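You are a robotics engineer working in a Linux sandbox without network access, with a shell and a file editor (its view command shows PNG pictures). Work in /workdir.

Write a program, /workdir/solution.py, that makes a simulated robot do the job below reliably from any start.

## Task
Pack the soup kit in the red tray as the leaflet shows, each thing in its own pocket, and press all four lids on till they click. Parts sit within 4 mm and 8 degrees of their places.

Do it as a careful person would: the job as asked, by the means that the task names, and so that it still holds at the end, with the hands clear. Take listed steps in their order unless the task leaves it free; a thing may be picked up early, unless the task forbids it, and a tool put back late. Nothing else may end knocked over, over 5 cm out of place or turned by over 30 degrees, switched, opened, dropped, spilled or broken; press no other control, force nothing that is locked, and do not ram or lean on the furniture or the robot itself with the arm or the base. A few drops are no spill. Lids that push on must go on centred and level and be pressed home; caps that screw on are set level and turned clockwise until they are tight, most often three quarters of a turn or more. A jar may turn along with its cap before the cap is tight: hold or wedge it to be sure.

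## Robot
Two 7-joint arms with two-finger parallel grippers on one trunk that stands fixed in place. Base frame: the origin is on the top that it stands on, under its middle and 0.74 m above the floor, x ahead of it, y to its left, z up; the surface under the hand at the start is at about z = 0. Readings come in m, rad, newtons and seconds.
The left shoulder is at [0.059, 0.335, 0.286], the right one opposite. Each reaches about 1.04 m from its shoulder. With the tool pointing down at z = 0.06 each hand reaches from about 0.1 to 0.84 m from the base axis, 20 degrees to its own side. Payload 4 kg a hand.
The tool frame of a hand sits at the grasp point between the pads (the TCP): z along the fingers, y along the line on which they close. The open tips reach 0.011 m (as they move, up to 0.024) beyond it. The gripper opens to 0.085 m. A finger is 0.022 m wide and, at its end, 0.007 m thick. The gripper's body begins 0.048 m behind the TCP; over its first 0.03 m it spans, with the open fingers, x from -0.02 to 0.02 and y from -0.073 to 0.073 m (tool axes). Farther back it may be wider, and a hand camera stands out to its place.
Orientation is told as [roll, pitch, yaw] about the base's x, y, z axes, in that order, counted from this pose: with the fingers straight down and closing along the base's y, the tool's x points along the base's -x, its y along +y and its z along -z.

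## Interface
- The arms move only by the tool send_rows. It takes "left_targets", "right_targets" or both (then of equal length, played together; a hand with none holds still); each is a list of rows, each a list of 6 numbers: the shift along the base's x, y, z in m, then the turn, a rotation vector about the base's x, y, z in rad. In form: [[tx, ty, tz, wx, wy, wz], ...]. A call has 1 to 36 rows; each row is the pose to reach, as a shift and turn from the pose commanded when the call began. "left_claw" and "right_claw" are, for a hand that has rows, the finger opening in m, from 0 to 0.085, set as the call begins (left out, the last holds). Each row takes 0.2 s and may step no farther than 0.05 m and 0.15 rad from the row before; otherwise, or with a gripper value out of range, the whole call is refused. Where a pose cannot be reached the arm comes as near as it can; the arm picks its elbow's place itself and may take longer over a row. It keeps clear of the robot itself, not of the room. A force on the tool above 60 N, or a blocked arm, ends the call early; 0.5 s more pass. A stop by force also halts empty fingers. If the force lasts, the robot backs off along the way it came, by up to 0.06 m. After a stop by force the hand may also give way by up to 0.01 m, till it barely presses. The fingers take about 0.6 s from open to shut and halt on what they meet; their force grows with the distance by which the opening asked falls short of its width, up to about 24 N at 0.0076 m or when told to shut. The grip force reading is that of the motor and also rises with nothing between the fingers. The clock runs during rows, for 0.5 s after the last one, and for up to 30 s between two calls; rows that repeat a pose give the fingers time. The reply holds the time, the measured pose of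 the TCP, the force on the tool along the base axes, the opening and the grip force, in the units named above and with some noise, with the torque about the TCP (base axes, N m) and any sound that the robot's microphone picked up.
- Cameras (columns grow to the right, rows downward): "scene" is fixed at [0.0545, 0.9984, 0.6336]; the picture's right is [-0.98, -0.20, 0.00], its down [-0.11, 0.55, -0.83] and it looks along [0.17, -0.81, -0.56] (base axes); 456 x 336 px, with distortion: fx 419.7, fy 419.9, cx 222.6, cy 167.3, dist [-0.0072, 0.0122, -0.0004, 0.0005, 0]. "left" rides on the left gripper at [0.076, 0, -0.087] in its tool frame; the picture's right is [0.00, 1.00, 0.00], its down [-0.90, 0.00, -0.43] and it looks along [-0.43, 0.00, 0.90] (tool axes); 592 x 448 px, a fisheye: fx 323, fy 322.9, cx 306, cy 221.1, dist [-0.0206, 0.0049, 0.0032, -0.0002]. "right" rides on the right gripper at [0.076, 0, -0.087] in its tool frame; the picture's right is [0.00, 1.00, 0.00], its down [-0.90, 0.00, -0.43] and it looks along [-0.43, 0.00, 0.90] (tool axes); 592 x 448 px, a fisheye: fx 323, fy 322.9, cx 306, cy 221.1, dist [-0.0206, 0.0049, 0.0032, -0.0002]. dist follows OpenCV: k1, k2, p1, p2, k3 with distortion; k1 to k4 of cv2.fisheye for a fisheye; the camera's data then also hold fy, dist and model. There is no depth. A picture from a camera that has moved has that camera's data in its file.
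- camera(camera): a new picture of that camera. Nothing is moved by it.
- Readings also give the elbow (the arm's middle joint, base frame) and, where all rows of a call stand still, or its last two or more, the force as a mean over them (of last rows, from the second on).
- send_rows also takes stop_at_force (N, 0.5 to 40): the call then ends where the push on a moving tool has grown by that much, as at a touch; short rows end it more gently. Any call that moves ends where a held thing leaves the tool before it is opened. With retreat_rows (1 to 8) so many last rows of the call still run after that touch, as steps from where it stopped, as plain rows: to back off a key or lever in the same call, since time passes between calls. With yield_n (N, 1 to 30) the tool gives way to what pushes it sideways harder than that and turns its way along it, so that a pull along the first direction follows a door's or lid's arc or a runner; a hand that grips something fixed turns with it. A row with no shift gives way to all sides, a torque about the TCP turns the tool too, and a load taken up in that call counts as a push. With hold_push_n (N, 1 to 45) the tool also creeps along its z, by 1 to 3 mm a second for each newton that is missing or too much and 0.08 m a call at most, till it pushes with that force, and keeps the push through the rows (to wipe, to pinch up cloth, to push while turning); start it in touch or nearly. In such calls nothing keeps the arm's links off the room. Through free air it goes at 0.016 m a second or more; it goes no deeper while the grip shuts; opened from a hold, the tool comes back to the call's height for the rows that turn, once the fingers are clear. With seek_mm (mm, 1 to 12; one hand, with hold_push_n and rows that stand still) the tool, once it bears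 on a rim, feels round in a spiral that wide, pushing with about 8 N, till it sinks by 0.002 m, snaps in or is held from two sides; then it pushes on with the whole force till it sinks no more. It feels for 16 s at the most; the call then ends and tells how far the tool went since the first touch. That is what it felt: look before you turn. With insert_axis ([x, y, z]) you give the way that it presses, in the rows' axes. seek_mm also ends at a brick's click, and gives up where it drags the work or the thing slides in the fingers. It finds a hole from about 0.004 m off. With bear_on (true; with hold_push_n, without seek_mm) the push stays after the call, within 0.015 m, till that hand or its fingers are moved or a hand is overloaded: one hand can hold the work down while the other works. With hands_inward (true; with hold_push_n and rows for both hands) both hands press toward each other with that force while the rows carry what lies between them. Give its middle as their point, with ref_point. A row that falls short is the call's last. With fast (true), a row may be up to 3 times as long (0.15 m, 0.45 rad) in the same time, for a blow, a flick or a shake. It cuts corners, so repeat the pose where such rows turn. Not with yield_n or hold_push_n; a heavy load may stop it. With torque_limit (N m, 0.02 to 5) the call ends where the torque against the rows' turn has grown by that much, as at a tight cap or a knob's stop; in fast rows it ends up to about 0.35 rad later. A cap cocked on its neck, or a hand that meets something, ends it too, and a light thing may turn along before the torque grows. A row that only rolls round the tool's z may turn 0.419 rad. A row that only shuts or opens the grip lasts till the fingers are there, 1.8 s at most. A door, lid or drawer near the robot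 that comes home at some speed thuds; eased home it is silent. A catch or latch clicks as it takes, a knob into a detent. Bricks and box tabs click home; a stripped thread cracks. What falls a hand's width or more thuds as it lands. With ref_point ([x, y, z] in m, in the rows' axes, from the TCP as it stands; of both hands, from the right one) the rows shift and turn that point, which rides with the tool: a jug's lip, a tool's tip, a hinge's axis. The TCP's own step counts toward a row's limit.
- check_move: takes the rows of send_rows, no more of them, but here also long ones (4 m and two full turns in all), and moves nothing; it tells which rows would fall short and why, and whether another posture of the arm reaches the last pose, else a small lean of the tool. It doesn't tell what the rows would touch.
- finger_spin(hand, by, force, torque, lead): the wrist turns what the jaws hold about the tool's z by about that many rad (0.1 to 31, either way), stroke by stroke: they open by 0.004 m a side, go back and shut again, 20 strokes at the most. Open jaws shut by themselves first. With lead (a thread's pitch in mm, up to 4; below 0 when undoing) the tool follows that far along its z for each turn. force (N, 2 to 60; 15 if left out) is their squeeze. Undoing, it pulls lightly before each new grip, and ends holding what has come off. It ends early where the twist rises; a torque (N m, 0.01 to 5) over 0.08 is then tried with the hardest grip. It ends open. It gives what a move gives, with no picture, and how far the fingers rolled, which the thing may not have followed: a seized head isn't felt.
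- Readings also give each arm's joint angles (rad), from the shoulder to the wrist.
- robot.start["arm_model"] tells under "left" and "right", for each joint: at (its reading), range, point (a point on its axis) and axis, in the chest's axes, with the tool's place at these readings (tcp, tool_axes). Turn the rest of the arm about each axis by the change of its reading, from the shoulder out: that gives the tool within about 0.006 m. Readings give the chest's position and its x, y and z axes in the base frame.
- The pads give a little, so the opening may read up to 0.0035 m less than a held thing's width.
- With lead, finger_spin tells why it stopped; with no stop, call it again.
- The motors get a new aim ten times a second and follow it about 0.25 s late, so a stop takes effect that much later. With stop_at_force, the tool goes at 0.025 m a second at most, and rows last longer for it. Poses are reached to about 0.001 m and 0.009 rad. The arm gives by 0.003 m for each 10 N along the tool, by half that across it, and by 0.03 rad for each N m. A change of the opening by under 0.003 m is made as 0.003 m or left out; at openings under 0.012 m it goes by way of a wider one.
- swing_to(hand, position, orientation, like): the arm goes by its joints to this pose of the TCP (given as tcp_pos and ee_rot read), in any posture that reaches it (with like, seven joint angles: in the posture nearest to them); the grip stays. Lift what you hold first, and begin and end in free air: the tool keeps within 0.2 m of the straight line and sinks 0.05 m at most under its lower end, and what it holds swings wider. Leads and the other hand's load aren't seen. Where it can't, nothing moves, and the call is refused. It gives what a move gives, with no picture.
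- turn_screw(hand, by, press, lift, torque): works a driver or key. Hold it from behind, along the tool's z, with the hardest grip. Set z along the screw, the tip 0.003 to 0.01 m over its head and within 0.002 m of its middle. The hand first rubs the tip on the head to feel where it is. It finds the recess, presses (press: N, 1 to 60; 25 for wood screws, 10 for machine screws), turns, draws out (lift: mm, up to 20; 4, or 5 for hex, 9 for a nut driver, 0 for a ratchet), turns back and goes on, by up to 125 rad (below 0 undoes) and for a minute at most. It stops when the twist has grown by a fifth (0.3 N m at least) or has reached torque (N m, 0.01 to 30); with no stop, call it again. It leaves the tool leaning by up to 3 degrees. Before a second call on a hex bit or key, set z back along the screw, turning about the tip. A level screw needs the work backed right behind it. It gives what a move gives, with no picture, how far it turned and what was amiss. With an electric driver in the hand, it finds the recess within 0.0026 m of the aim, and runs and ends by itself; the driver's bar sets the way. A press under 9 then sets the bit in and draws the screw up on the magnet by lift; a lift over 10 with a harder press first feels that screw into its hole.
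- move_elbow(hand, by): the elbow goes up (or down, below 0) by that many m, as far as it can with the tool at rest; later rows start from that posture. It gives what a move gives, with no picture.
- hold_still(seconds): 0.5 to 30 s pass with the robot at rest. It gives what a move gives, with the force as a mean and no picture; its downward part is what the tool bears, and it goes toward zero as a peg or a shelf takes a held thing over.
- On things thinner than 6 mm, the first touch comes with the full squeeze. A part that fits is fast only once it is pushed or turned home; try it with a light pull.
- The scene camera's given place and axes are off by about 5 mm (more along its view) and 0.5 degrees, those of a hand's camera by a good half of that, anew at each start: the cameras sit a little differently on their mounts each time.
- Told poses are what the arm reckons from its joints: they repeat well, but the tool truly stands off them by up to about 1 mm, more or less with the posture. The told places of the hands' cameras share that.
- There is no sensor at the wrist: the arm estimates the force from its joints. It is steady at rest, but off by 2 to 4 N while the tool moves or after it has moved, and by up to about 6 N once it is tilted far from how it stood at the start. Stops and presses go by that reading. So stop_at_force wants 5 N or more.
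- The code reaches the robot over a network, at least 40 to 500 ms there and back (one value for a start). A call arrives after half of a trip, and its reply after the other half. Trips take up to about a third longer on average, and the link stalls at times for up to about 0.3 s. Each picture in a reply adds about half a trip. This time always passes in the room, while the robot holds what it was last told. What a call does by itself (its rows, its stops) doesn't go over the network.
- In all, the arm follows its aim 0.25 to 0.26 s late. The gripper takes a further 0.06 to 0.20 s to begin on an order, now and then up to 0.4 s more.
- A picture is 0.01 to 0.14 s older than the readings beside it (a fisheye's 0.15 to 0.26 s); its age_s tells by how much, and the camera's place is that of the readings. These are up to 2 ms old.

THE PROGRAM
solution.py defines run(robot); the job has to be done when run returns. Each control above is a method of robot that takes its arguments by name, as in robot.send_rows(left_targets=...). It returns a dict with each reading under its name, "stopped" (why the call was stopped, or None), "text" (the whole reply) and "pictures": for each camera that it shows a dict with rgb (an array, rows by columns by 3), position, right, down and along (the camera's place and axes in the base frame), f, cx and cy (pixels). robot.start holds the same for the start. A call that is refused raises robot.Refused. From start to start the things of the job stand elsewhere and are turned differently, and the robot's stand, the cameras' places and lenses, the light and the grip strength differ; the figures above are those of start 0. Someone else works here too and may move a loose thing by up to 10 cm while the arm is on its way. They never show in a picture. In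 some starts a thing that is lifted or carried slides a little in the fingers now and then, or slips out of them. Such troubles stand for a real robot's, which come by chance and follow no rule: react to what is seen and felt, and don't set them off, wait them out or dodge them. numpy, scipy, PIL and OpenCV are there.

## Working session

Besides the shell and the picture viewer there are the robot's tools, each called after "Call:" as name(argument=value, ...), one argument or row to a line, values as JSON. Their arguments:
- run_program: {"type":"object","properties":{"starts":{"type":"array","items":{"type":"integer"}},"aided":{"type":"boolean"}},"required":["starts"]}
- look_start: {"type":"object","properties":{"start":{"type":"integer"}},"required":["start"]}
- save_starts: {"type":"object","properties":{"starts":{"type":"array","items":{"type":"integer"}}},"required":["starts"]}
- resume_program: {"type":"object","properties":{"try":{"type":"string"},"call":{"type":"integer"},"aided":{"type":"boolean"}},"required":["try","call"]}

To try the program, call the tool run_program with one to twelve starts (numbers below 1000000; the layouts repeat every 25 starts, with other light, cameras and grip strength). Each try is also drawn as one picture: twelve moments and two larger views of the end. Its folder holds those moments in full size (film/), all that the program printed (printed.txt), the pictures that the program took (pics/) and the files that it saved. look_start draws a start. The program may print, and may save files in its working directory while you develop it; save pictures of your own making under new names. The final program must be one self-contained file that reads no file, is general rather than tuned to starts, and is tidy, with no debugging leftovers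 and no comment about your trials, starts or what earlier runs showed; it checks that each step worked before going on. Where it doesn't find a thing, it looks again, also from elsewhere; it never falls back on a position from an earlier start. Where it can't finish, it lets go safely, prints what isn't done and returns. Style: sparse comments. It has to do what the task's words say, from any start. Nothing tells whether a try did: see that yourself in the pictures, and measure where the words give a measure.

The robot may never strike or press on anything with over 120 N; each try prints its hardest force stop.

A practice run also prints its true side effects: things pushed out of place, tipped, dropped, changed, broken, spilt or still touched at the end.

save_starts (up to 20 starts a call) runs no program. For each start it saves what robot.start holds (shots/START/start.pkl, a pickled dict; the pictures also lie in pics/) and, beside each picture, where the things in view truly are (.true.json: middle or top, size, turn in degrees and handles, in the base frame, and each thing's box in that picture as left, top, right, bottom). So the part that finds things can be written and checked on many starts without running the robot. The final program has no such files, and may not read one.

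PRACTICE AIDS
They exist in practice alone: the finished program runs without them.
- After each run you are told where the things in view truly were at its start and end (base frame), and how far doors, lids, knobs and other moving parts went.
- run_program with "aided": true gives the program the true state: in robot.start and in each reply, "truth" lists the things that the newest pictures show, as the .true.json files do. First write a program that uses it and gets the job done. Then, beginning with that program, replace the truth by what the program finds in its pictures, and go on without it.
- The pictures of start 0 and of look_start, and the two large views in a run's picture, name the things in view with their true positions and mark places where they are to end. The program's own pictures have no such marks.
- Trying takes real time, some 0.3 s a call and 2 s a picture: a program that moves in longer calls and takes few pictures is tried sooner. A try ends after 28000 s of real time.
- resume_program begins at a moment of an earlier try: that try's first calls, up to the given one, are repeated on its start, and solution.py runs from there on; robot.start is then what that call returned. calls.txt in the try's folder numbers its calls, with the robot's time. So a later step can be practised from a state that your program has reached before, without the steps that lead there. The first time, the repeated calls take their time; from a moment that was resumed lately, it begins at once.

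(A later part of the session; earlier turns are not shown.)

```bash
cd /workdir; cat src/c_things.py src/d_world.py
```

```text
# ---------------------------------------------------------------- the things


@dataclass(eq=False)
class Kind:
    """Half sizes, the inset of rounded edges and the depths past the middle that the fingertips may reach are in mm.

    Colours are tones of the top's middle, the top's rim and the rest.
    """
    name: str
    form: str
    half: tuple
    middle: tuple = None
    rim: tuple = None
    rest: tuple = None
    depths: tuple = (5, 3.5)
    taper: float = 1.0
    soft: bool = False
    inset: float = 0.0

    def __post_init__(self):
        self.half = np.array(self.half) / 1000
        self.width = 2 * self.half[1]
        corners = np.array([[1, 1, 0], [-1, 1, 0], [-1, -1, 0], [1, -1, 0]]) if self.form == "box" else ring(28)
        top = (corners + UP) * self.half
        foot = top * [self.taper, self.taper, -1]
        onward = np.roll(top, -1, 0) - top
        side = unit(np.cross(top - foot, -onward))
        up = np.tile(UP, (len(top), 1))
        level = 1 if self.form != "box" else 7 if self.width < 0.1 else 30
        lines = [(top, onward, up, side, level), (foot, onward * self.taper, -up, side, level),
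                 (foot, top - foot, side, np.roll(side, 1, 0), int(self.half[2] / 0.003))]
        edges = [(start + run * (k + 0.5) / count, unit(run), a, b)
                 for start, run, a, b, count in lines for k in range(count)]
        self.points, self.tangents, self.face_a, self.face_b = map(np.vstack, zip(*edges))
        self.corners = np.vstack([top, foot])
        self.visible = self.points * (1 - self.inset / 1000 / self.half)
        patches = [(top * [0.45, 0.45, 0.9], up, self.middle), (top * [0.95, 0.95, 1], up, self.rim),
                   ((top + foot + onward) / 2, side, self.rest), (foot * [0.5, 0.5, 1], -up, self.rest)]
        self.patches = [patch for patch in patches if patch[2]]


CREAM, FRIED = (5.25, 0.04, 0.1), (5.07, 0.26, 0.66)
BLACK_BALL = Kind("black ball", "ball", (14, 14, 13), (4.5, 0.01, 0.04))
WHITE_BALL = Kind("white ball", "ball", (14.2, 14.2, 13), CREAM)
LIME = Kind("lime", "ball", (13.3, 13.3, 13), (4.62, -0.32, 0.52))
EGG = Kind("egg", "ball", (11.6, 11.6, 11.5), (4.59, 0.28, 0.37))
TOFU = Kind("tofu", "box", (15, 15, 12), FRIED, rest=FRIED, depths=(2, -1, -4), soft=True, inset=1.1)
DUMPLING = Kind("dumpling", "round", (15, 15, 14), (5.15, 0.12, 0.2), (5.0, 0.08, 0.5), (5.0, 0.1, 0.58),
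                depths=(5, 2, -1), taper=0.86, soft=True)
WHITE_POT = Kind("white pot", "round", (20.5, 20.5, 13), (4.64, 0.79, 0.58), (5.15, 0.03, 0.03), depths=(3, 0, -3), taper=0.85)
YELLOW_POT = Kind("yellow pot", "round", (20.5, 20.5, 13), (4.62, 0.34, 0.57), (4.88, 0.13, 0.6), depths=(3, 0, -3), taper=0.85)
BLUE_POT = Kind("blue pot", "round", (20.5, 20.5, 13), CREAM, (4.87, -0.22, -0.3), depths=(3, 0, -3), taper=0.85)
POT_LID = Kind("pot lid", "round", (23, 23, 4.5), depths=(2.8, 1.5, 0))
HANDLE = Kind("tray lid", "box", (35, 10, 10.5), (5.3, 0, 0), depths=(6.5,))
LEAFLET = Kind("leaflet", "box", (150, 210, 1))
MAT = Kind("mat", "box", (158, 358.5, 0.1))


@dataclass(eq=False)
class Thing:
    kind: Kind
    pos: np.ndarray
    axes: np.ndarray
    score: float = 0.0

    @property
    def tilt(self):
        return np.arccos(np.clip(self.axes[2, 2], -1, 1))


def outline(kind, pos, axes, eye):
    """Edge points, tangents and weights of a thing at many poses, as seen from the eye."""
    if kind.form == "ball":
        ray = unit(pos - eye)[:, None]
        a = unit(np.cross(ray, [0.6, 0.8, 0.0]))
        b = np.cross(ray, a)
        c, s = ring(40).T[:2, :, None]
        return pos[:, None] + kind.half[0] * (a * c + b * s), b * c - a * s, np.ones((len(pos), 40))
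    to_eye = (eye - pos)[:, None] @ axes - kind.points
    a, b = (dot(to_eye, face) > 0 for face in (kind.face_a, kind.face_b))
    crease = dot(kind.face_a, kind.face_b) < 0.8
    weight = (a != b) + 0.6 * ((a == b) & crease & (a | (kind is POT_LID)))
    turned = axes.transpose(0, 2, 1)
    return pos[:, None] + kind.visible @ turned, kind.tangents @ turned, weight


def edge_match(kind, pos, axes, views):
    """How well the pictures' edges follow the outline, from 0 to 1, for many poses."""
    total, count = 0, 1e-6
    for view in views:
        points, tangents, weight = outline(kind, pos, axes, view.pos)
        used = weight > 0
        uv, normal = view.across(points[used], tangents[used])
        du, dv = (sample(slope, uv) for slope in view.slope)
        across = length(du * normal[:, :1] + dv * normal[:, 1:])
        along = length(dv * normal[:, :1] - du * normal[:, 1:])
        strength = np.zeros(weight.shape)
        strength[used] = (across - along) / (across + (0.015 if kind in (POT_LID, WHITE_BALL) else 0.03))
        weight[used] *= sample(view.free, uv)
        total, count = total + (strength * weight).sum(1), count + weight.sum(1)
    return total / np.maximum(count, 15 * len(views))


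def fit(thing, views, spread, frame=np.eye(3), rest=None, rounds=9):
    """Searches round the thing's pose; spread is in mm and degrees along the frame's axes."""
    random = np.random.default_rng(0)
    sigma = np.array(spread) * np.repeat([0.001, PI / 180], 3)
    mean, cov = np.zeros(6), np.diag(sigma ** 2)

    def poses(x):
        pos, axes = thing.pos + x[:, :3] @ frame.T, turn(x[:, 3:] @ frame.T) @ thing.axes
        if rest:
            pos[:, 2] = rest(thing.kind, pos, axes) + x[:, 2]
        return pos, axes

    for _ in range(rounds):
        x = random.multivariate_normal(mean, cov, 24 * np.count_nonzero(sigma) + 8)
        x[0] = mean
        score = edge_match(thing.kind, *poses(x), views) - 0.002 * ((x / (sigma + 1e-6)) ** 2).sum(1)
        best = x[np.argsort(-score)[:len(x) // 8]]
        mean, cov = best.mean(0), 0.25 * cov + 0.9 * np.cov(best.T)
    pos, axes = poses(mean[None])
    return Thing(thing.kind, pos[0], axes[0], edge_match(thing.kind, pos, axes, views)[0])


def colour_miss(thing, views, over=np.max):
    """How far the colours seen are from the kind's own, from 0 to 1."""
    kind, misses = thing.kind, []
    for points, normals, colour in kind.patches:
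        seen = []
        for view in views:
            if kind.form == "ball":
                at, facing = thing.pos + ring(8) * kind.half * 0.55, True
            else:
                at = thing.pos + points @ thing.axes.T
                facing = normals @ thing.axes.T @ unit(view.pos - thing.pos) > 0.35
            rgb, free = view.colours(at)
            seen += list(tones(rgb[free & facing]))
        if len(seen) > 3:
            square = (((np.array(seen) - colour) / [0.45, 0.13, 0.16]) ** 2).sum(1)
            misses.append(np.median(square / (square + 6)))
    return over(misses) if misses else 0.3 * bool(kind.patches)
# ---------------------------------------------------------------- the table

POCKETS = [(WHITE_POT, 48, 74), (YELLOW_POT, 48, 16), (BLUE_POT, 48, -42),
           (POT_LID, 48, 74), (POT_LID, 48, 16), (POT_LID, 48, -42),
           (WHITE_BALL, -60, 84), (WHITE_BALL, -60, 42), (WHITE_BALL, -60, 0),
           (BLACK_BALL, -18, 84), (BLACK_BALL, -18, 42), (BLACK_BALL, -18, 0),
           (TOFU, -58, -84), (TOFU, -58, -42), (DUMPLING, -12, -84), (DUMPLING, -12, -42),
           (LIME, 31, -86), (EGG, 65, -86), (HANDLE, 0, 0)]
SEAT_HEIGHT = {POT_LID: 0.024, HANDLE: 0.052}
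COVER_HALF = np.array([0.112, 0.087, 0.0055])
POSTS = [(0.06, 0.33), (0.06, -0.33), (0.0, 0.0)]


def block(points, centre, axes, half, rounded=False):
    """Signed distance to a box, or to a cylinder round the box's z."""
    q = abs((points - centre) @ axes) - half
    if rounded:
        q = np.stack([np.hypot(q[..., 0] + half[0], q[..., 1] + half[1]) - half[0], q[..., 2]], -1)
    return length(np.maximum(q, 0)) + np.minimum(q.max(-1), 0)


def distance_to(thing, points):
    if thing.kind.form == "ball":
        return length(points - thing.pos) - thing.kind.half[0]
    return block(points, thing.pos, thing.axes, thing.kind.half, thing.kind.form == "round")


def depth_in(xy, middle, yaw, half):
    """How far points lie inside a rectangle."""
    return (half - abs((xy[..., :2] - middle) @ yawed(yaw)[:2, :2])).min(-1)


def find_mat(views):
    """Middle, heading and half size of the green mat."""
    rgb, seen = AREA.mosaic(views, MAT_TOP)
    _, red, yellow = np.moveaxis(tones(rgb), -1, 0)
    green = AREA.at(MAT_TOP)[opened(closed(seen & (red < -0.12) & (yellow > -0.2), 3), 19) > 0][::7]
    if len(green) < 500:
        raise Trouble("the mat is not in sight")
    frames = yawed(np.radians(np.arange(-90, 90, 0.5)))
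    low, high = np.percentile(green @ frames, [0.2, 99.8], axis=1)
    k = abs((high - low) / 2 - MAT.half).sum(1).argmin()
    mat = fit(Thing(MAT, frames[k] @ (low[k] + high[k]) / 2, frames[k]), views[::2], (3, 3, 0, 0, 0, 0.5))
    return mat.pos[:2], heading(mat.axes), MAT.half[:2]


class World:
    """What is known of the table: mat, tray, leaflet, cloth, the loose things and the packed ones."""

    def __init__(self, views, tray, packed):
        self.loose, self.packed = [], packed
        self.set_tray(tray)
        self.mat = find_mat(views)
        self.leaflet = self.find_leaflet(views)

        rgb, seen = AREA.mosaic(views, 0.03)
        points = AREA.at(0.0)
        heap = seen & (tones(rgb)[..., 1] > 0.3) & (self.in_tray(points) < -0.03) & (self.to_leaflet(points) > 0.03)
        heap = opened(closed(heap, 5), 25) | closed(heap, 5) & cv2.dilate(opened(heap, 25), np.ones((21, 21)))
        self.cloth = (distance_transform_edt(1 - heap) - distance_transform_edt(heap)).astype(np.float32) * AREA.step

    def set_tray(self, pose):
        self.tray = pose
        self.seats = [Thing(kind, placed(np.array([x / 1000, y / 1000, FLOOR + SEAT_HEIGHT.get(kind, kind.half[2])]), pose),
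                            yawed(pose[2] + PI / 2)) for kind, x, y in POCKETS]

    def find_leaflet(self, views):
        middle, yaw, half = self.mat
        lean = pitched(-PI / 3)
        x, y, turned = (a.ravel() for a in np.meshgrid(np.arange(0, 0.035, 0.003), np.arange(-0.1, 0.1, 0.002),
                                                       yaw + np.array([-0.04, -0.02, 0, 0.02, 0.04])))
        axes = yawed(turned) @ lean
        pos = placed(np.c_[half[0] + x, y, 0 * x], [*middle, yaw]) + axes[:, :, 0] * LEAFLET.half[0] + UP * 0.003
        best = edge_match(LEAFLET, pos, axes, views[::2]).argmax()
        return Thing(LEAFLET, pos[best], axes[best])

    def to_leaflet(self, points):
        depth = 0.08
        sheet = self.leaflet
        return block(points, sheet.pos - depth * sheet.axes[:, 2], sheet.axes, LEAFLET.half + [0, 0.002, depth])

    def to_fixtures(self, points):
        cloth = map_coordinates(self.cloth, np.moveaxis(points[..., :2] - AREA.lo, -1, 0) / AREA.step, order=1, mode="nearest")
        z = points[..., 2]
        posts = [length(points[..., :2] - xy) - 0.05 for xy in POSTS]
        return np.min([self.to_leaflet(points), np.maximum(cloth + 0.25 * (z - 0.03), z - 0.13), *posts], 0)

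    def in_tray(self, points):
        return depth_in(points, self.tray[:2], self.tray[2], TRAY_HALF)

    def ground(self, points, margin=0.0, floor=FLOOR):
        z = np.where(self.in_tray(points) > 0, floor, MAT_TOP * (depth_in(points, *self.mat) > -margin))
        for handle in self.of(HANDLE):
            on_top = depth_in(points, handle.pos[:2], heading(handle.axes), COVER_HALF[:2]) > -margin
            z = np.where(on_top, handle.pos[2] - HANDLE.half[2], z)
        return z

    def rest(self, kind, pos, axes):
        """Heights at which things at these places and turns lie on the ground."""
        if kind.form == "ball":
            return self.ground(pos, 0.005) + kind.half[2]
        if kind is HANDLE:
            return MAT_TOP + 2 * COVER_HALF[2] + kind.half[2]
        points = kind.points @ np.swapaxes(axes, -1, -2)
        return (self.ground(pos[..., None, :] + points, -0.001) - points[..., 2]).max(-1)

    def of(self, kind):
        return [thing for thing in self.loose if thing.kind is kind]

    def things(self):
        return self.loose + [self.seats[index] for index in self.packed]

    def height_of(self, points):
        return np.min(points[:, 2] - self.ground(points, 0.003, POCKET_TOP))

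    def room_round(self, points, without=None):
        """Least distance of points from the tray's walls and from the things."""
        low = points[points[:, 2] < 0.085]
        if not len(low):
            return 0.03
        middle = low[low[:, 2].argmin()]
        depth = self.in_tray(low)
        wall = np.maximum(depth - WALL if self.in_tray(middle) > 0 else -depth, low[:, 2] - RIM)
        near = [thing for thing in self.things() if thing is not without and length(thing.pos - middle) < 0.14]
        return min([wall.min()] + [distance_to(thing, low).min() for thing in near])

    def free_spots(self, near):
        """A few clear places on the mat, the handiest first."""
        points = AREA.at(MAT_TOP + 0.01)[::5, ::5].reshape(-1, 3)
        gaps = [depth_in(points, *self.mat) + 0.01, -self.in_tray(points), self.to_fixtures(points) - 0.04]
        gaps += [distance_to(thing, points) for thing in self.loose if thing is not near]
        gaps += [0.01 - depth_in(points, handle.pos[:2], heading(handle.axes), COVER_HALF[:2]) for handle in self.of(HANDLE)]
        reach = np.array([length(points[:, :2] - SHOULDER[:2] * [1, side]) for side in (1, -1)])
        cost = (length(points - near.pos) + length(points[:, :2] - self.tray[:2]) + abs(points[:, 0] - 0.36)
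                - 25 * np.minimum(np.min(gaps, 0), 0.05) + (abs(reach - 0.48).min(0) > 0.19))
        spots = []
        for _ in range(3):
            spots.append(points[cost.argmin()])
            cost[length(points - spots[-1]) < 0.05] = np.inf
        return spots

    def best_views(self, views, pos, count=4):
        """The nearest and steepest views with a clear sight of a place."""
        def worth(view):
            sight = np.linspace(pos, view.pos, 24)[3:]
            in_view = view.colours(pos + ring(8) * 0.024)[1].mean() - 0.7
            return in_view * unit(view.pos - pos)[2] ** 2 / length(view.pos - pos) * (self.to_fixtures(sight).min() > 0.01)

        return [view for view in sorted(views, key=worth, reverse=True)[:count] if worth(view) > 0]

    def spots(self, views, grid, height, shapes):
        """Places where the views show one of the level outlines at this height, the clearest first."""
        points = grid.at(cv2.blur(self.ground(grid.at(0.0)), (7, 7)) + height)
        total, weight = 0j, 0.1
        for view in views:
            rgb, free = view.colours(points)
            dx, dy = np.gradient(tones(rgb), axis=(0, 1))
            doubled = dot(dx + 1j * dy, dx + 1j * dy)
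            w = cv2.erode(free.astype(np.float32), None) * steepness(view, points)
            total, weight = total + w * doubled / (abs(doubled) + 0.02 ** 2), weight + w
        scores = []
        for kind, yaw in shapes:
            patch = Grid((-0.04, -0.04), (0.041, 0.041), grid.step).at(0.0)
            distance = block(patch, 0, yawed(yaw), kind.half + UP, kind.form != "box")
            dx, dy = np.gradient(distance)
            kernel = np.exp(-(distance / 0.002) ** 2 + 2j * np.arctan2(dy, dx))
            scores.append(sum(cv2.filter2D(part(total / weight), -1, part(kernel) / abs(kernel).sum())
                              for part in (np.real, np.imag)))
        score = np.max(scores, 0)
        peaks = (score == maximum_filter(score, 15)) & (score > 0.36) & (self.to_fixtures(points) > 0.005)
        order = np.argsort(-score[peaks])
        return points[peaks][order], np.argmax(scores, 0)[peaks][order]

    def find_handle(self, views, grid):
        shapes = [(HANDLE, yaw) for yaw in np.arange(-8, 8) * PI / 16]
        guesses = [self.judge(Thing(HANDLE, spot, yawed(shapes[k][1])), self.best_views(views, spot), (3, 3, 0, 0, 0, 4))
                   for spot, k in zip(*self.spots(views, grid, 0.03, shapes))
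                   if self.in_tray(spot) < -0.04 and self.best_views(views, spot)]
        return [handle for handle in sorted(guesses, key=by_score)[-1:] if handle.score > 0.3]

    def judge(self, thing, views, spread, resting=True, doubt=0.0):
        thing = fit(thing, views, spread, rest=resting and self.rest)
        thing.score -= 0.6 * colour_miss(thing, views) + doubt
        return thing

    def identify(self, kind, spot, views):
        """The best pose of this kind of thing near a spot: flat, leaning on an edge, or on its side."""
        def posed(axes):
            return Thing(kind, np.r_[spot[:2], self.rest(kind, spot, axes)], axes)

        rough = [colour_miss(posed(axes), views, np.min) for axes in [np.eye(3), pitched(PI)][:1 + kind.soft]]
        if min(rough) > 0.5:
            return Thing(kind, spot, np.eye(3), -1)
        spin = 12 * (kind.form == "box")
        starts = yawed(np.arange(4) * PI / 8) if spin else [np.eye(3)]
        best = max((self.judge(posed(axes), views, (3, 3, 0, 0, 0, spin)) for axes in starts), key=by_score)
        if self.in_tray(spot) > 0:
            lean = 10 * (kind.form != "ball")
            raised = [replace(posed(axes), pos=best.pos + 0.007 * UP) for axes in starts]
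            best = max([best] + [self.judge(thing, views, (3, 3, 5, lean, lean, spin), False, 0.03) for thing in raised], key=by_score)
            best.score -= 0.3 * (kind is POT_LID)  # an empty pocket looks much like a clear lid
        if kind.form == "ball":
            return best
        rim = ring(24) * (length(kind.corners[0, :2]) + 0.004)
        heights = self.ground(best.pos + rim)
        others = []
        if np.ptp(heights) > 0.005:
            lean = turn(0.4 * unit(np.cross((heights - heights.mean()) @ rim, UP)))
            others += [self.judge(posed(lean @ axes), views, (3, 3, 2.5, 7, 7, spin)) for axes in starts]
            others.append(self.judge(best, views, (2, 2, 6, 0, 0, 0)))
        if kind.soft and best.score < 0.5:
            others += [self.judge(posed(yawed(a) @ pitched(PI / 2)), views, (3, 3, 0, 0, 0, 15)) for a in np.arange(8) * PI / 4]
            others.append(self.judge(posed(pitched(PI) @ best.axes), views, (3, 3, 0, 0, 0, spin)))
        return max([best] + [replace(thing, score=thing.score - 0.02 - 0.08 * (thing.tilt > 3)) for thing in others], key=by_score)

    def detect(self, views, grid, kinds):
        """The things that the views show in the grid, at most as many as are listed in kinds."""
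        spots = []
        for spot in np.vstack([self.spots(views, grid, height, [(kind, 0) for kind in pair])[0]
                               for height, pair in ((0.024, (DUMPLING, BLUE_POT)), (0.011, (LIME, POT_LID)))]):
            if all(length(spot[:2] - other[:2]) > 0.006 for other, _ in spots):
                spots.append((spot, self.best_views(views, spot)))
        found, kinds = [], list(kinds)

        def free(pos):
            return all(distance_to(thing, pos) > 0.007 for thing in found + self.things())

        # A filling can pass for a white ball and any round thing for a lid, so these come last.
        for group in ([k for k in dict.fromkeys(kinds) if k not in (WHITE_BALL, POT_LID)], [WHITE_BALL], [POT_LID]):
            guesses = [self.identify(kind, spot, near) for spot, near in spots if near and free(spot)
                       for kind in group if kind in kinds]
            for thing in sorted(guesses, key=by_score, reverse=True):
                if thing.kind in kinds and thing.score > 0.25 and free(thing.pos):
                    kinds.remove(thing.kind)
                    found.append(thing)
        return found


def by_score(thing):
    return thing.score
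```

```bash
cd /workdir; cat src/e_plan.py src/f_job.py
```

```text
# ---------------------------------------------------------------- planning

CARRY = 0.062
SPINS = np.arange(24) * PI / 12


@dataclass(eq=False)
class Grasp:
    """How a thing is held: its middle in the tool frame, and the tool's axes in its own frame."""
    hand: Hand
    kind: Kind
    offset: np.ndarray
    axes: np.ndarray

    def tool(self, pos, frame):
        axes = frame @ self.axes
        return pos - axes @ self.offset, axes

    def points(self):
        """Corners of the held thing in the tool frame."""
        if self.kind is HANDLE:
            return self.offset + (box_points(-COVER_HALF, COVER_HALF, 0.06) - 0.016 * UP) @ self.axes
        return self.offset + self.kind.corners @ self.axes


def angle_between(a, b):
    return np.arccos(np.clip((np.einsum("...ij,...ij", a, b) - 1) / 2, -1, 1))


def slant(axes):
    return np.arccos(np.clip(-axes[..., 2, 2], -1, 1))


def squeeze(kind):
    """The opening to ask for, and the one to expect."""
    return (kind.width - 0.005,) * 2 if kind.soft else (0.0, kind.width)


def spread(kind, tight):
    return kind.width + (0.012 if not tight or kind is HANDLE else 0.004 if kind.form == "round" and not kind.soft else 0.003)


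def alike(thing):
    """All the frames of a thing that can't be told from its own."""
    kind = thing.kind
    if kind.form != "box":
        return yawed(np.arctan2(thing.axes[1, 2], thing.axes[0, 2]) * (thing.tilt > 0.01)) @ pitched(thing.tilt) @ yawed(SPINS)
    frames = thing.axes @ yawed(SPINS[::12 if kind is HANDLE else 6])
    return np.vstack([frames, frames @ pitched(PI)]) if kind is TOFU else frames


def pose_cost(world, hand, pos, axes, finger_points, without=None):
    """Zero for an easy pose, more as the joints or the room get tight, infinite if it can't be taken."""
    tips = pos + finger_points @ axes.T
    if world.height_of(tips) < 0.001:
        return np.inf
    slack = hand.slack(pos, axes)
    gap = world.room_round(tips, without)
    inside = world.in_tray(tips[tips[:, 2].argmin()]) > 0
    if slack < 0.04 or gap < (0.0003 if inside else -0.003):
        return np.inf
    body = pos + BODY @ axes.T
    room = min(world.height_of(body), world.room_round(body), world.to_fixtures(np.vstack([tips[::3], body])).min())
    if room < 0.004:
        return np.inf
    wanted = 0.003 if inside else 0.006
    return 6 * max(0.2 - slack, 0) + 800 * max(wanted - gap, 0) + 1500 * max(0.001 - gap, 0) + 150 * max(0.025 - room, 0)


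def cheapest(options, rate, bound=np.inf):
    """The (cost, option) with the least sum of its own first entry and its rating, or (inf, None)."""
    best = np.inf, None
    for option in sorted(options, key=lambda option: option[0]):
        if option[0] >= min(best[0], bound):
            break
        cost = option[0] + rate(*option[1:])
        if cost < min(best[0], bound):
            best = cost, option[1:]
    return best


def seat_options(world, index):
    """(cost, middle, frame) of the ways to hold a thing as it is let go in its pocket."""
    seat = world.seats[index]
    kind = seat.kind
    if kind.form == "ball":
        inward = unit(np.sign(np.r_[world.tray[:2] - seat.pos[:2], 0]))
        # Where the fingers find no room beside it, a ball is let go just over its pocket.
        return [(600 * shift + 200 * rise, seat.pos + shift * inward + rise * UP, frame)
                for rise in (0, 0.026) for shift in (0, 0.001, 0.002) for frame in yawed(SPINS)]
    frames = [frame for frame in alike(seat) if frame[2, 2] > 0]
    options = [(0, seat.pos, frame) for frame in frames]
    if kind is TOFU:  # rolled away from a wall, the outer finger clears it
        for roll in (0.24, -0.24, 0.32, -0.32):
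            for frame in frames @ turn([roll, 0, 0]):
                rise = kind.half[0] * np.sin(abs(roll))
                options.append((4 * abs(roll), seat.pos + kind.half[2] * (frame[:, 2] - UP) + rise * UP, frame))
    return options


def spare_options(world, thing):
    """Ways to set a thing down on the mat; one that stands on its head is first laid on its side."""
    kind = thing.kind
    frames = yawed(SPINS)
    if kind is DUMPLING and thing.tilt > 2.2:
        frames = np.vstack([frames @ pitched(PI / 2), frames @ pitched(-PI / 2)])
    height = MAT_TOP - np.min(kind.corners @ frames[0][2])
    return [(0.5 * rank, np.r_[spot[:2], height], frame) for rank, spot in enumerate(world.free_spots(thing)) for frame in frames]


def plan_put(world, grasp, options, like, without=None, bound=np.inf):
    """(cost, (TCP, axes)) of the best way to let go, lifted as far as the fingertips need."""
    kind = grasp.kind
    points = fingers(squeeze(kind)[1], spread(kind, True))
    lowest = 0.0 if kind in SEAT_HEIGHT else 0.001
    poses = []
    for cost, middle, frame in options:
        pos, axes = grasp.tool(middle, frame)
        floor = POCKET_TOP if world.in_tray(middle) > 0 else MAT_TOP
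        lift = max(lowest, floor + 0.0012 - pos[2] - np.min(points @ axes[2]))
        if lift < 0.006:
            cost += 200 * (lift - lowest) + 3 * slant(axes) ** 2 + 0.25 * angle_between(axes, like)
            poses.append((cost, pos + lift * UP, axes))
    return cheapest(poses, lambda pos, axes: pose_cost(world, grasp.hand, pos, axes, points, without), bound)


def plan_transfer(world, hands, thing, options, pitches, failed):
    """(cost, grasp, TCP and axes for the pick) of the best way to take a thing to one of the options."""
    kind, frames = thing.kind, alike(thing)
    points = fingers(squeeze(kind)[1], spread(kind, world.in_tray(thing.pos) > 0))
    styles = [(2 * rank + 0.7 * k + 0.04 * side ** 2 * (1 + 2 * kind.soft) + 0.001 * abs(pitch), hand, depth, side, pitch)
              for rank, hand in zip((0, 0.25), hands) for k, depth in enumerate(kind.depths)
              for side in (0, 3, -3, 6, -6) for pitch in pitches]
    best = np.inf, None, None
    for prior, hand, depth, side, pitch in sorted(styles, key=lambda style: style[0]):
        offset = np.array([side / 1000, 0, tip_reach(squeeze(kind)[1]) - depth / 1000])
        grasp = Grasp(hand, kind, offset, tool_axes(0, np.radians(pitch)))
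        places, turns = grasp.tool(thing.pos, frames)
        costs = prior + 5 * slant(turns) ** 2 + 3 * abs(turns[:, 2, 1]) + 0.25 * angle_between(turns, hand.axes)
        costs += sum(1.5 * (angle_between(turns, axes) < 0.4) for who, axes in failed if who is hand)
        picks = [pick for pick in zip(costs, places, turns) if slant(pick[2]) < 0.96]
        cost, pick = cheapest(picks, lambda pos, axes: pose_cost(world, hand, pos, axes, points, thing), best[0])
        if pick:
            cost += plan_put(world, grasp, options, pick[1], thing, best[0] - cost)[0]
            if cost < best[0]:
                best = cost, grasp, pick
    return best


def plan_look(world, hand, target, toward, like, load):
    """A pose whose camera sees the target from near the given direction, with the tool turned like the given one."""
    points = np.vstack([fingers(float(hand.opening)), load])
    yaws = yawed(heading(like @ DOWN_TOOL) + SPINS)
    options = []
    for pitch in (0,) if len(load) else (0, 0.3, -0.3, 0.6, -0.6):
        for axes in yaws @ tool_axes(0, pitch):
            bottom = np.min(np.vstack([points, BODY]) @ axes[2]) - CAMERA_AT @ axes[2]
            for off in (0, 0.2, 0.42):
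                back = axes @ [np.sin(off), 0, -np.cos(off)]
                for more in (0, 0.05):
                    distance = max(0.17, (CARRY - bottom - target[2]) / back[2]) + more
                    cost = 6 * length(back - toward) + abs(pitch) + 0.8 * angle_between(axes, like) + 20 * more
                    options.append((cost, target + distance * back - axes @ CAMERA_AT, axes))
    pose = cheapest(options, lambda pos, axes: pose_cost(world, hand, pos, axes, points))[1]
    if pose is None:
        raise Trouble("no place to look from")
    return pose


def plan_route(world, hand, pos, axes, load):
    """Poses that lead up, across and down: straight, or turning in the free lane down the table's middle."""
    points = np.vstack([fingers(float(hand.opening))[::4], load])

    def ways_out(pos, axes):
        top = np.r_[pos[:2], max(pos[2], CARRY - np.min(np.vstack([points, BODY]) @ axes[2]))]
        lane = np.r_[np.clip(pos[0], 0.33, 0.40), top[1:]]
        home = np.r_[lane[0], hand.side * max(hand.side * pos[1], -0.18), top[2]]
        return [[(p, axes) for p in way] for way in ([top], [top, lane], [top, home])]

    def rate(route):
        legs = [hand.way(a, b, 0.04, 0.3) for a, b in zip(route, route[1:])]
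        costs = [min(pose_cost(world, hand, *pose, points), 50) for leg in legs for pose in zip(*leg)]
        return max(costs[:-1], default=0)

    routes = [out + back[::-1] for out in ways_out(hand.pos, hand.axes) for back in ways_out(pos, axes)]
    options = [(0.1 * len(route) + 2 * length(np.diff([p for p, _ in route], axis=0)).sum(), route) for route in routes]
    return cheapest(options, rate)[1][0] + [(pos, axes)]
# ---------------------------------------------------------------- the job

# Camera place, quarter turns and pitch of the pictures that cover the table.
SURVEY = {"right": [((0.40, -0.20), 3), ((0.24, -0.12), 3), ((0.24, 0.14), 3), ((0.36, 0.22), 1), ((0.22, 0.06), 1), ((0.25, -0.18), 1)],
          "left": [((0.36, 0.28), 3), ((0.33, 0.50), 3), ((0.46, 0.50), 1), ((0.33, 0.42), 1)]}
PARKED = {"left": (np.array([0.33, 0.54, 0.30]), tool_axes(-PI / 2, 0.1)), "right": (np.array([0.40, -0.40, 0.30]), tool_axes(PI))}
NOTHING = np.zeros((0, 3))
LIMIT = 3


class Packer:
    def __init__(self, robot):
        self.robot = robot
        self.left, self.right = Hand(robot, "left"), Hand(robot, "right")
        self.hand = self.left
        self.world, self.held, self.packed = None, None, set()
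        self.failed = []

    # moving

    def hands(self):
        return [self.hand, self.left if self.hand is self.right else self.right]

    def load(self):
        return self.held.points() if self.held else NOTHING

    def travel(self, pos, axes):
        hand = self.hand
        for stop in plan_route(self.world, hand, pos, axes, self.load()):
            if length(stop[0] - hand.pos) > 0.002 or angle_between(stop[1], hand.axes) > 0.02:
                hand.move(*stop, step=0.02 if self.held else 0.035)
                hand.raise_elbow()
        if length(pos - hand.pos) > 0.003:
            hand.move(pos, axes)
        if length(pos - hand.pos) > 0.006:
            raise Trouble("the arm falls short of its aim")

    def use(self, hand):
        if hand is not self.hand:
            self.travel(*PARKED[self.hand.name])
            self.hand = hand

    def above(self, pos, axes, along=UP):
        """The pose drawn back till hand and load clear the tray's rim."""
        points = np.vstack([fingers(float(self.hand.opening)), self.load()])
        return pos + along * max(CARRY - pos[2] - np.min(points @ axes[2]), 0.025) / along[2]

    # looking

    def look_at(self, target, toward=UP, like=None):
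        like = self.hand.axes if like is None else like
        self.travel(*plan_look(self.world, self.hand, target, toward, like, self.load()))
        return self.hand.look()

    def overview(self, hand, shift):
        views = []
        for xy, quarters in SURVEY[hand.name]:
            axes = tool_axes(-quarters * PI / 2, 0.25)
            hand.swing(np.r_[xy, 0.32] + shift - axes @ CAMERA_AT, axes)
            views.append(hand.look())
        return views

    def calibrate(self, hand, tray):
        """Finds how the camera sits on the hand from pictures of the tray all round."""
        views = []
        for k in range(4):
            axes = tool_axes(-PI / 2 * (k + (hand is self.left)))
            for back, side, z in ((0.06, 0.0, 0.19), (0.12, 0.08 * (-1) ** k, 0.30)):
                pos = np.r_[min(tray[0], 0.39), tray[1], z] + axes @ ([back, side, 0] - CAMERA_AT)
                hand.swing(pos, axes)
                views.append(hand.look())
        if not hand.mount.any() and fit_tray(views, tray, calibrate=True) is None:
            raise Trouble("the tray was lost from sight")
        return views

    def survey(self, shift):
        """Looks over the whole table with both hands and finds everything afresh."""
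        if self.world:
            self.travel(*PARKED[self.hand.name])
        for hand in (self.left, self.right):
            hand.grip(0.085)
        self.left.swing(*PARKED["left"])
        views, tray = [self.left.look()], None
        for hand in (self.right, self.left):
            self.hand = hand
            if hand is self.right:
                views += self.overview(hand, shift)
                tray = find_tray(views)
                if tray is None and self.world:
                    tray = self.world.tray
                if tray is None:
                    raise Trouble("the tray is not in sight")
            if hand is self.right or not hand.mount.any():
                views += self.calibrate(hand, tray)
            if hand is self.left:
                views += self.overview(hand, shift)
            else:
                hand.swing(*PARKED[hand.name])
        for view in views:
            view.mount(view.hand.mount)
        tray = fit_tray(views[1:], tray)
        if tray is None:
            raise Trouble("the tray is not in sight")
        world = World(views, tray, self.packed)
        world.loose = world.find_handle(views, AREA)
        world.loose += world.detect(views, AREA, [POCKETS[index][0] for index in self.missing()[:-1]])
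        self.world = world

    def missing(self):
        return [index for index in range(len(POCKETS)) if index not in self.packed]

    def track_tray(self, views):
        tray = fit_tray(views, self.world.tray)
        if tray is None:
            raise Trouble("the tray has moved")
        self.world.set_tray(tray)

    def locate(self, thing, like):
        """Measures a loose thing from straight above, and from the sides if it may not lie flat."""
        world = self.world
        views = [self.look_at(thing.pos, like=like)]
        if thing.kind is HANDLE:
            found = world.judge(thing, views, (3, 3, 0, 0, 0, 3))
        else:
            uneven = thing.tilt > 0.1 or np.ptp(world.ground(thing.pos + ring(12) * 0.028)) > 0.005
            if uneven and thing.kind.form != "ball" or world.in_tray(thing.pos) > 0:
                out = thing.axes[:, 2]
                sides = ring(4 if thing.tilt > 0.8 else 2) @ yawed(np.arctan2(out[1], out[0])).T
                views += [self.look_at(thing.pos, unit(UP + 0.75 * side)) for side in sides]
            found = world.identify(thing.kind, thing.pos, views)
        if found.score < 0.25:
            raise Trouble(f"the {thing.kind.name} is not where it was")
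        thing.pos, thing.axes, thing.score = found.pos, found.axes, found.score

    def inspect(self, index):
        world = self.world
        inward = unit(np.r_[world.tray[:2] - world.seats[index].pos[:2], 0])
        views = [self.look_at(world.seats[index].pos, toward) for toward in (UP, unit(UP + 0.45 * inward))]
        self.track_tray(views)
        self.check_pocket(index, views, 0.0032)

    def inspect_all(self):
        world = self.world
        views = [self.look_at(placed(np.array([x, y, 0.03]), world.tray)) for x in (-0.035, 0.035) for y in (-0.05, 0.05)]
        self.track_tray(views)
        for index in sorted(self.packed)[3:]:
            self.check_pocket(index, world.best_views(views, world.seats[index].pos, 3), 0.004)

    def check_pocket(self, index, views, tolerance):
        """Counts the pocket as packed, or a thing that sits badly in it as loose again."""
        world, seat = self.world, self.world.seats[index]
        kind = seat.kind
        lean, spin = 5 * (kind.form != "ball"), 3 * (kind is TOFU)
        flat = fit(seat, views, (2, 2, 0, 0, 0, spin))
        free = fit(flat, views, (1.5, 1.5, 3, lean, lean, spin))
        off = length(flat.pos - seat.pos)
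        self.packed.discard(index)
        if free.score - 0.6 * colour_miss(free, views) < 0.3:
            raise Trouble(f"the {kind.name} is not in its pocket")
        if free.score > flat.score + 0.1:
            world.loose.append(free)
        elif off > 0.005 or off > tolerance and plan_transfer(world, self.hands(), flat, seat_options(world, index), [0], [])[1]:
            world.loose.append(flat)
        else:
            self.packed.add(index)

    def check_hold(self, view):
        hand, grasp = self.hand, self.held
        expected = Thing(grasp.kind, hand.pos + hand.axes @ grasp.offset, hand.axes @ grasp.axes.T)
        seen = fit(expected, [view], (0, 0, 3, 0, 0, 0))
        if seen.score < 0.28:
            raise Trouble(f"the {grasp.kind.name} is not where it was in the fingers")
        if length(seen.pos - expected.pos) > 0.0042:
            grasp.offset = (seen.pos - hand.pos) @ hand.axes
            raise Trouble(f"the {grasp.kind.name} has slid in the fingers")

    # handling

    def plan(self, thing, index, hands):
        """A grasp that takes the thing to its pocket, or else one that stands it upright on the mat first."""
        world, kind = self.world, thing.kind
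        if thing.tilt < 0.1:
            cost, grasp, pick = plan_transfer(world, hands, thing, seat_options(world, index), [0], self.failed)
            if grasp and pose_cost(world, grasp.hand, *pick, fingers(kind.width), thing) < 3:
                return grasp, pick, True
        pitches = [0, 12, -12, 24, -24, 34, -34, 45, -45] + [56, -56, 135, -135] * kind.soft
        cost, grasp, pick = plan_transfer(world, hands, thing, spare_options(world, thing), pitches, self.failed)
        if grasp is None:
            raise Trouble(f"the {kind.name} is out of reach")
        return grasp, pick, False

    def pick(self, thing, grasp, pos, axes):
        world, hand, kind = self.world, self.hand, thing.kind
        back = unit(UP - axes[2, 1] * axes[:, 1])
        hand.grip(spread(kind, world.in_tray(thing.pos) > 0))
        hover = self.above(pos, axes, back)
        self.travel(hover, axes)
        hand.settle(hover, axes)
        seen = fit(thing, [hand.look()], (2, 2, 0, 0, 0, 0))
        if seen.score < 0.2 or length(seen.pos - thing.pos) > 0.005:
            raise Trouble(f"the {kind.name} has moved")
        if not hand.lower(pos, axes):
            raise Trouble(f"something is in the way at the {kind.name}")
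        hand.settle(pos, axes, 0.001)
        ask, expected = squeeze(kind)
        if kind.soft:
            hand.grip(kind.width + 0.002)
            if hand.opening > kind.width + 0.003:
                raise Trouble(f"the {kind.name} lies askew in the fingers")
        hand.grip(ask)
        if abs(hand.opening - expected) > 0.004:
            raise Trouble(f"the {kind.name} was missed")
        world.loose.remove(thing)
        self.held = replace(grasp, offset=(thing.pos - hand.pos) @ hand.axes * [1, 0, 1])
        hand.move(self.above(pos, axes), axes, step=0.008)

    def bring(self, options, like=None):
        """Carries the held thing over the best of the options and returns the pose for letting go."""
        pose = plan_put(self.world, self.held, options, self.hand.axes)[1]
        if pose is None:
            raise Trouble(f"there is no room to set the {self.held.kind.name} down")
        hover = self.above(*pose)
        self.travel(hover, pose[1])
        self.hand.settle(hover, pose[1])
        return pose

    def let_go(self):
        hand, kind = self.hand, self.held.kind
        self.held = None
        hand.grip(spread(kind, True))
        hand.move(self.above(hand.pos, hand.axes, unit(UP - hand.axes[2, 1] * hand.axes[:, 1])), step=0.005)

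    def set_aside(self, thing):
        hand, grasp = self.hand, self.held
        options = [(0, thing.pos, thing.axes @ spin) for spin in yawed(SPINS[::12])] if thing.kind is HANDLE else spare_options(self.world, thing)
        pos, axes = self.bring(options)
        hand.lower(pos, axes)
        self.world.loose.append(Thing(thing.kind, pos + axes @ grasp.offset, axes @ grasp.axes.T))
        self.let_go()

    def aim(self, index):
        """Measures the held thing's place again, with the hand turned as it will be there."""
        world = self.world
        pose = plan_put(world, self.held, seat_options(world, index), self.hand.axes)[1]
        if pose is None:
            raise Trouble(f"there is no room for the {self.held.kind.name}")
        seat = world.seats[index]
        target = seat.pos if seat.kind is POT_LID else np.r_[(seat.pos[:2] + world.tray[:2]) / 2, 0.03]
        view = self.look_at(target, like=pose[1])
        self.check_hold(view)
        if seat.kind is not POT_LID:
            self.track_tray([view])
            return seat_options(world, index)
        pot = world.seats[index - 3]
        found = fit(pot, [view], (2, 2, 0, 0, 0, 0))
        if found.score < 0.3:
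            raise Trouble("the pot has moved")
        return [(cost, pos + found.pos - pot.pos, frame) for cost, pos, frame in seat_options(world, index)]

    def put_in(self, index):
        hand = self.hand
        pos, axes = self.bring(self.aim(index))
        entry = pos + 0.010 * UP
        if hand.lower(entry, axes):
            hand.settle(entry, axes)
        hand.lower(pos, axes, 0.0015)
        if hand.pos[2] - pos[2] > 0.005:
            raise Trouble(f"the {self.held.kind.name} does not go into its pocket")
        self.let_go()
        self.inspect(index)

    def press_on(self, index):
        """Feels for the place where the lid sinks over the rim, and presses there till it clicks."""
        hand = self.hand
        pos, axes = self.bring(self.aim(index))
        hand.clicked, touches = False, []
        reach = 0.0022 if self.held.kind is HANDLE else 0.0014
        for offset in np.vstack([[0, 0, 0], ring(6)[[0, 3, 1, 4, 2, 5]] @ axes.T * reach, [0, 0, 0]]):
            at = pos + offset
            entry = at + UP * (max(touches, default=0.003) + 0.007)
            if not touches:
                hand.lower(entry, axes)
            hand.move(hand.pos * [1, 1, 0] + UP * entry[2], axes)
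            hand.settle(entry, axes, 0.0004)
            hand.lower(at + 0.003 * UP, axes, 0.001)
            touches.append(hand.pos[2] - pos[2])
            if touches[-1] < max(0.0048, max(touches) - 0.0025):
                for push in np.arange(0.003, 0.0085, 0.001):
                    if hand.clicked or hand.force[2] > 28:
                        break
                    hand.move(np.r_[at[:2], hand.pos[2] - push], axes, step=0.002)
            if hand.clicked:
                self.packed.add(index)
                return self.let_go()
        raise Trouble(f"the {self.held.kind.name} does not go on")

    def transfer(self, index):
        world, kind = self.world, POCKETS[index][0]
        if not world.of(kind):
            raise Trouble(f"no {kind.name} is in sight")
        thing = self.taken = min(world.of(kind), key=lambda thing: length(thing.pos[:2] - world.tray[:2]))
        grasp, pick, direct = self.plan(thing, index, self.hands())
        self.use(grasp.hand)
        self.hand.grip(spread(kind, False))
        self.locate(thing, pick[1])
        grasp, pick, direct = self.plan(thing, index, [self.hand])
        self.failed.append((self.hand, pick[1]))
        self.pick(thing, grasp, *pick)
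        if not direct:
            self.set_aside(thing)
        elif kind in SEAT_HEIGHT:
            self.press_on(index)
        else:
            self.put_in(index)
        self.failed.clear()

    def recover(self):
        """Sets down what is still held and draws the hand back."""
        hand = self.hand
        if self.held and hand.opening > self.held.kind.width - 0.008:
            try:
                self.set_aside(self.taken)
            except Trouble as trouble:
                print("Trouble:", trouble)
        self.held = None
        if self.world:
            if hand.pos[2] < 0.085:
                hand.grip(min(hand.opening + 0.005, 0.085))
            hand.move(self.above(hand.pos, hand.axes), step=0.008)

    def work(self):
        known, troubles = False, 0
        for _ in range(80):
            if not self.missing() or troubles > LIMIT:
                break
            try:
                if not known:
                    self.recover()
                    self.survey(0.03 * min(troubles, 1) * ring(5)[2 * troubles % 5] * [0.5, 1, 0])
                    known = True
                if len(self.missing()) == 1 and not self.world.of(HANDLE)[0].pos[2] > 0.05:
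                    self.inspect_all()
                self.transfer(self.missing()[0])
            except (Trouble, self.robot.Refused) as trouble:
                print("Trouble:", trouble)
                known, troubles = False, troubles + 1
        self.recover()
        if self.world:
            self.travel(*PARKED[self.hand.name])


def run(robot):
    packer = Packer(robot)
    packer.work()
    missing = [POCKETS[index][0].name for index in packer.missing()]
    print("Not done: " + ", ".join(missing) if missing else "The kit is packed and all four lids have clicked.")
```

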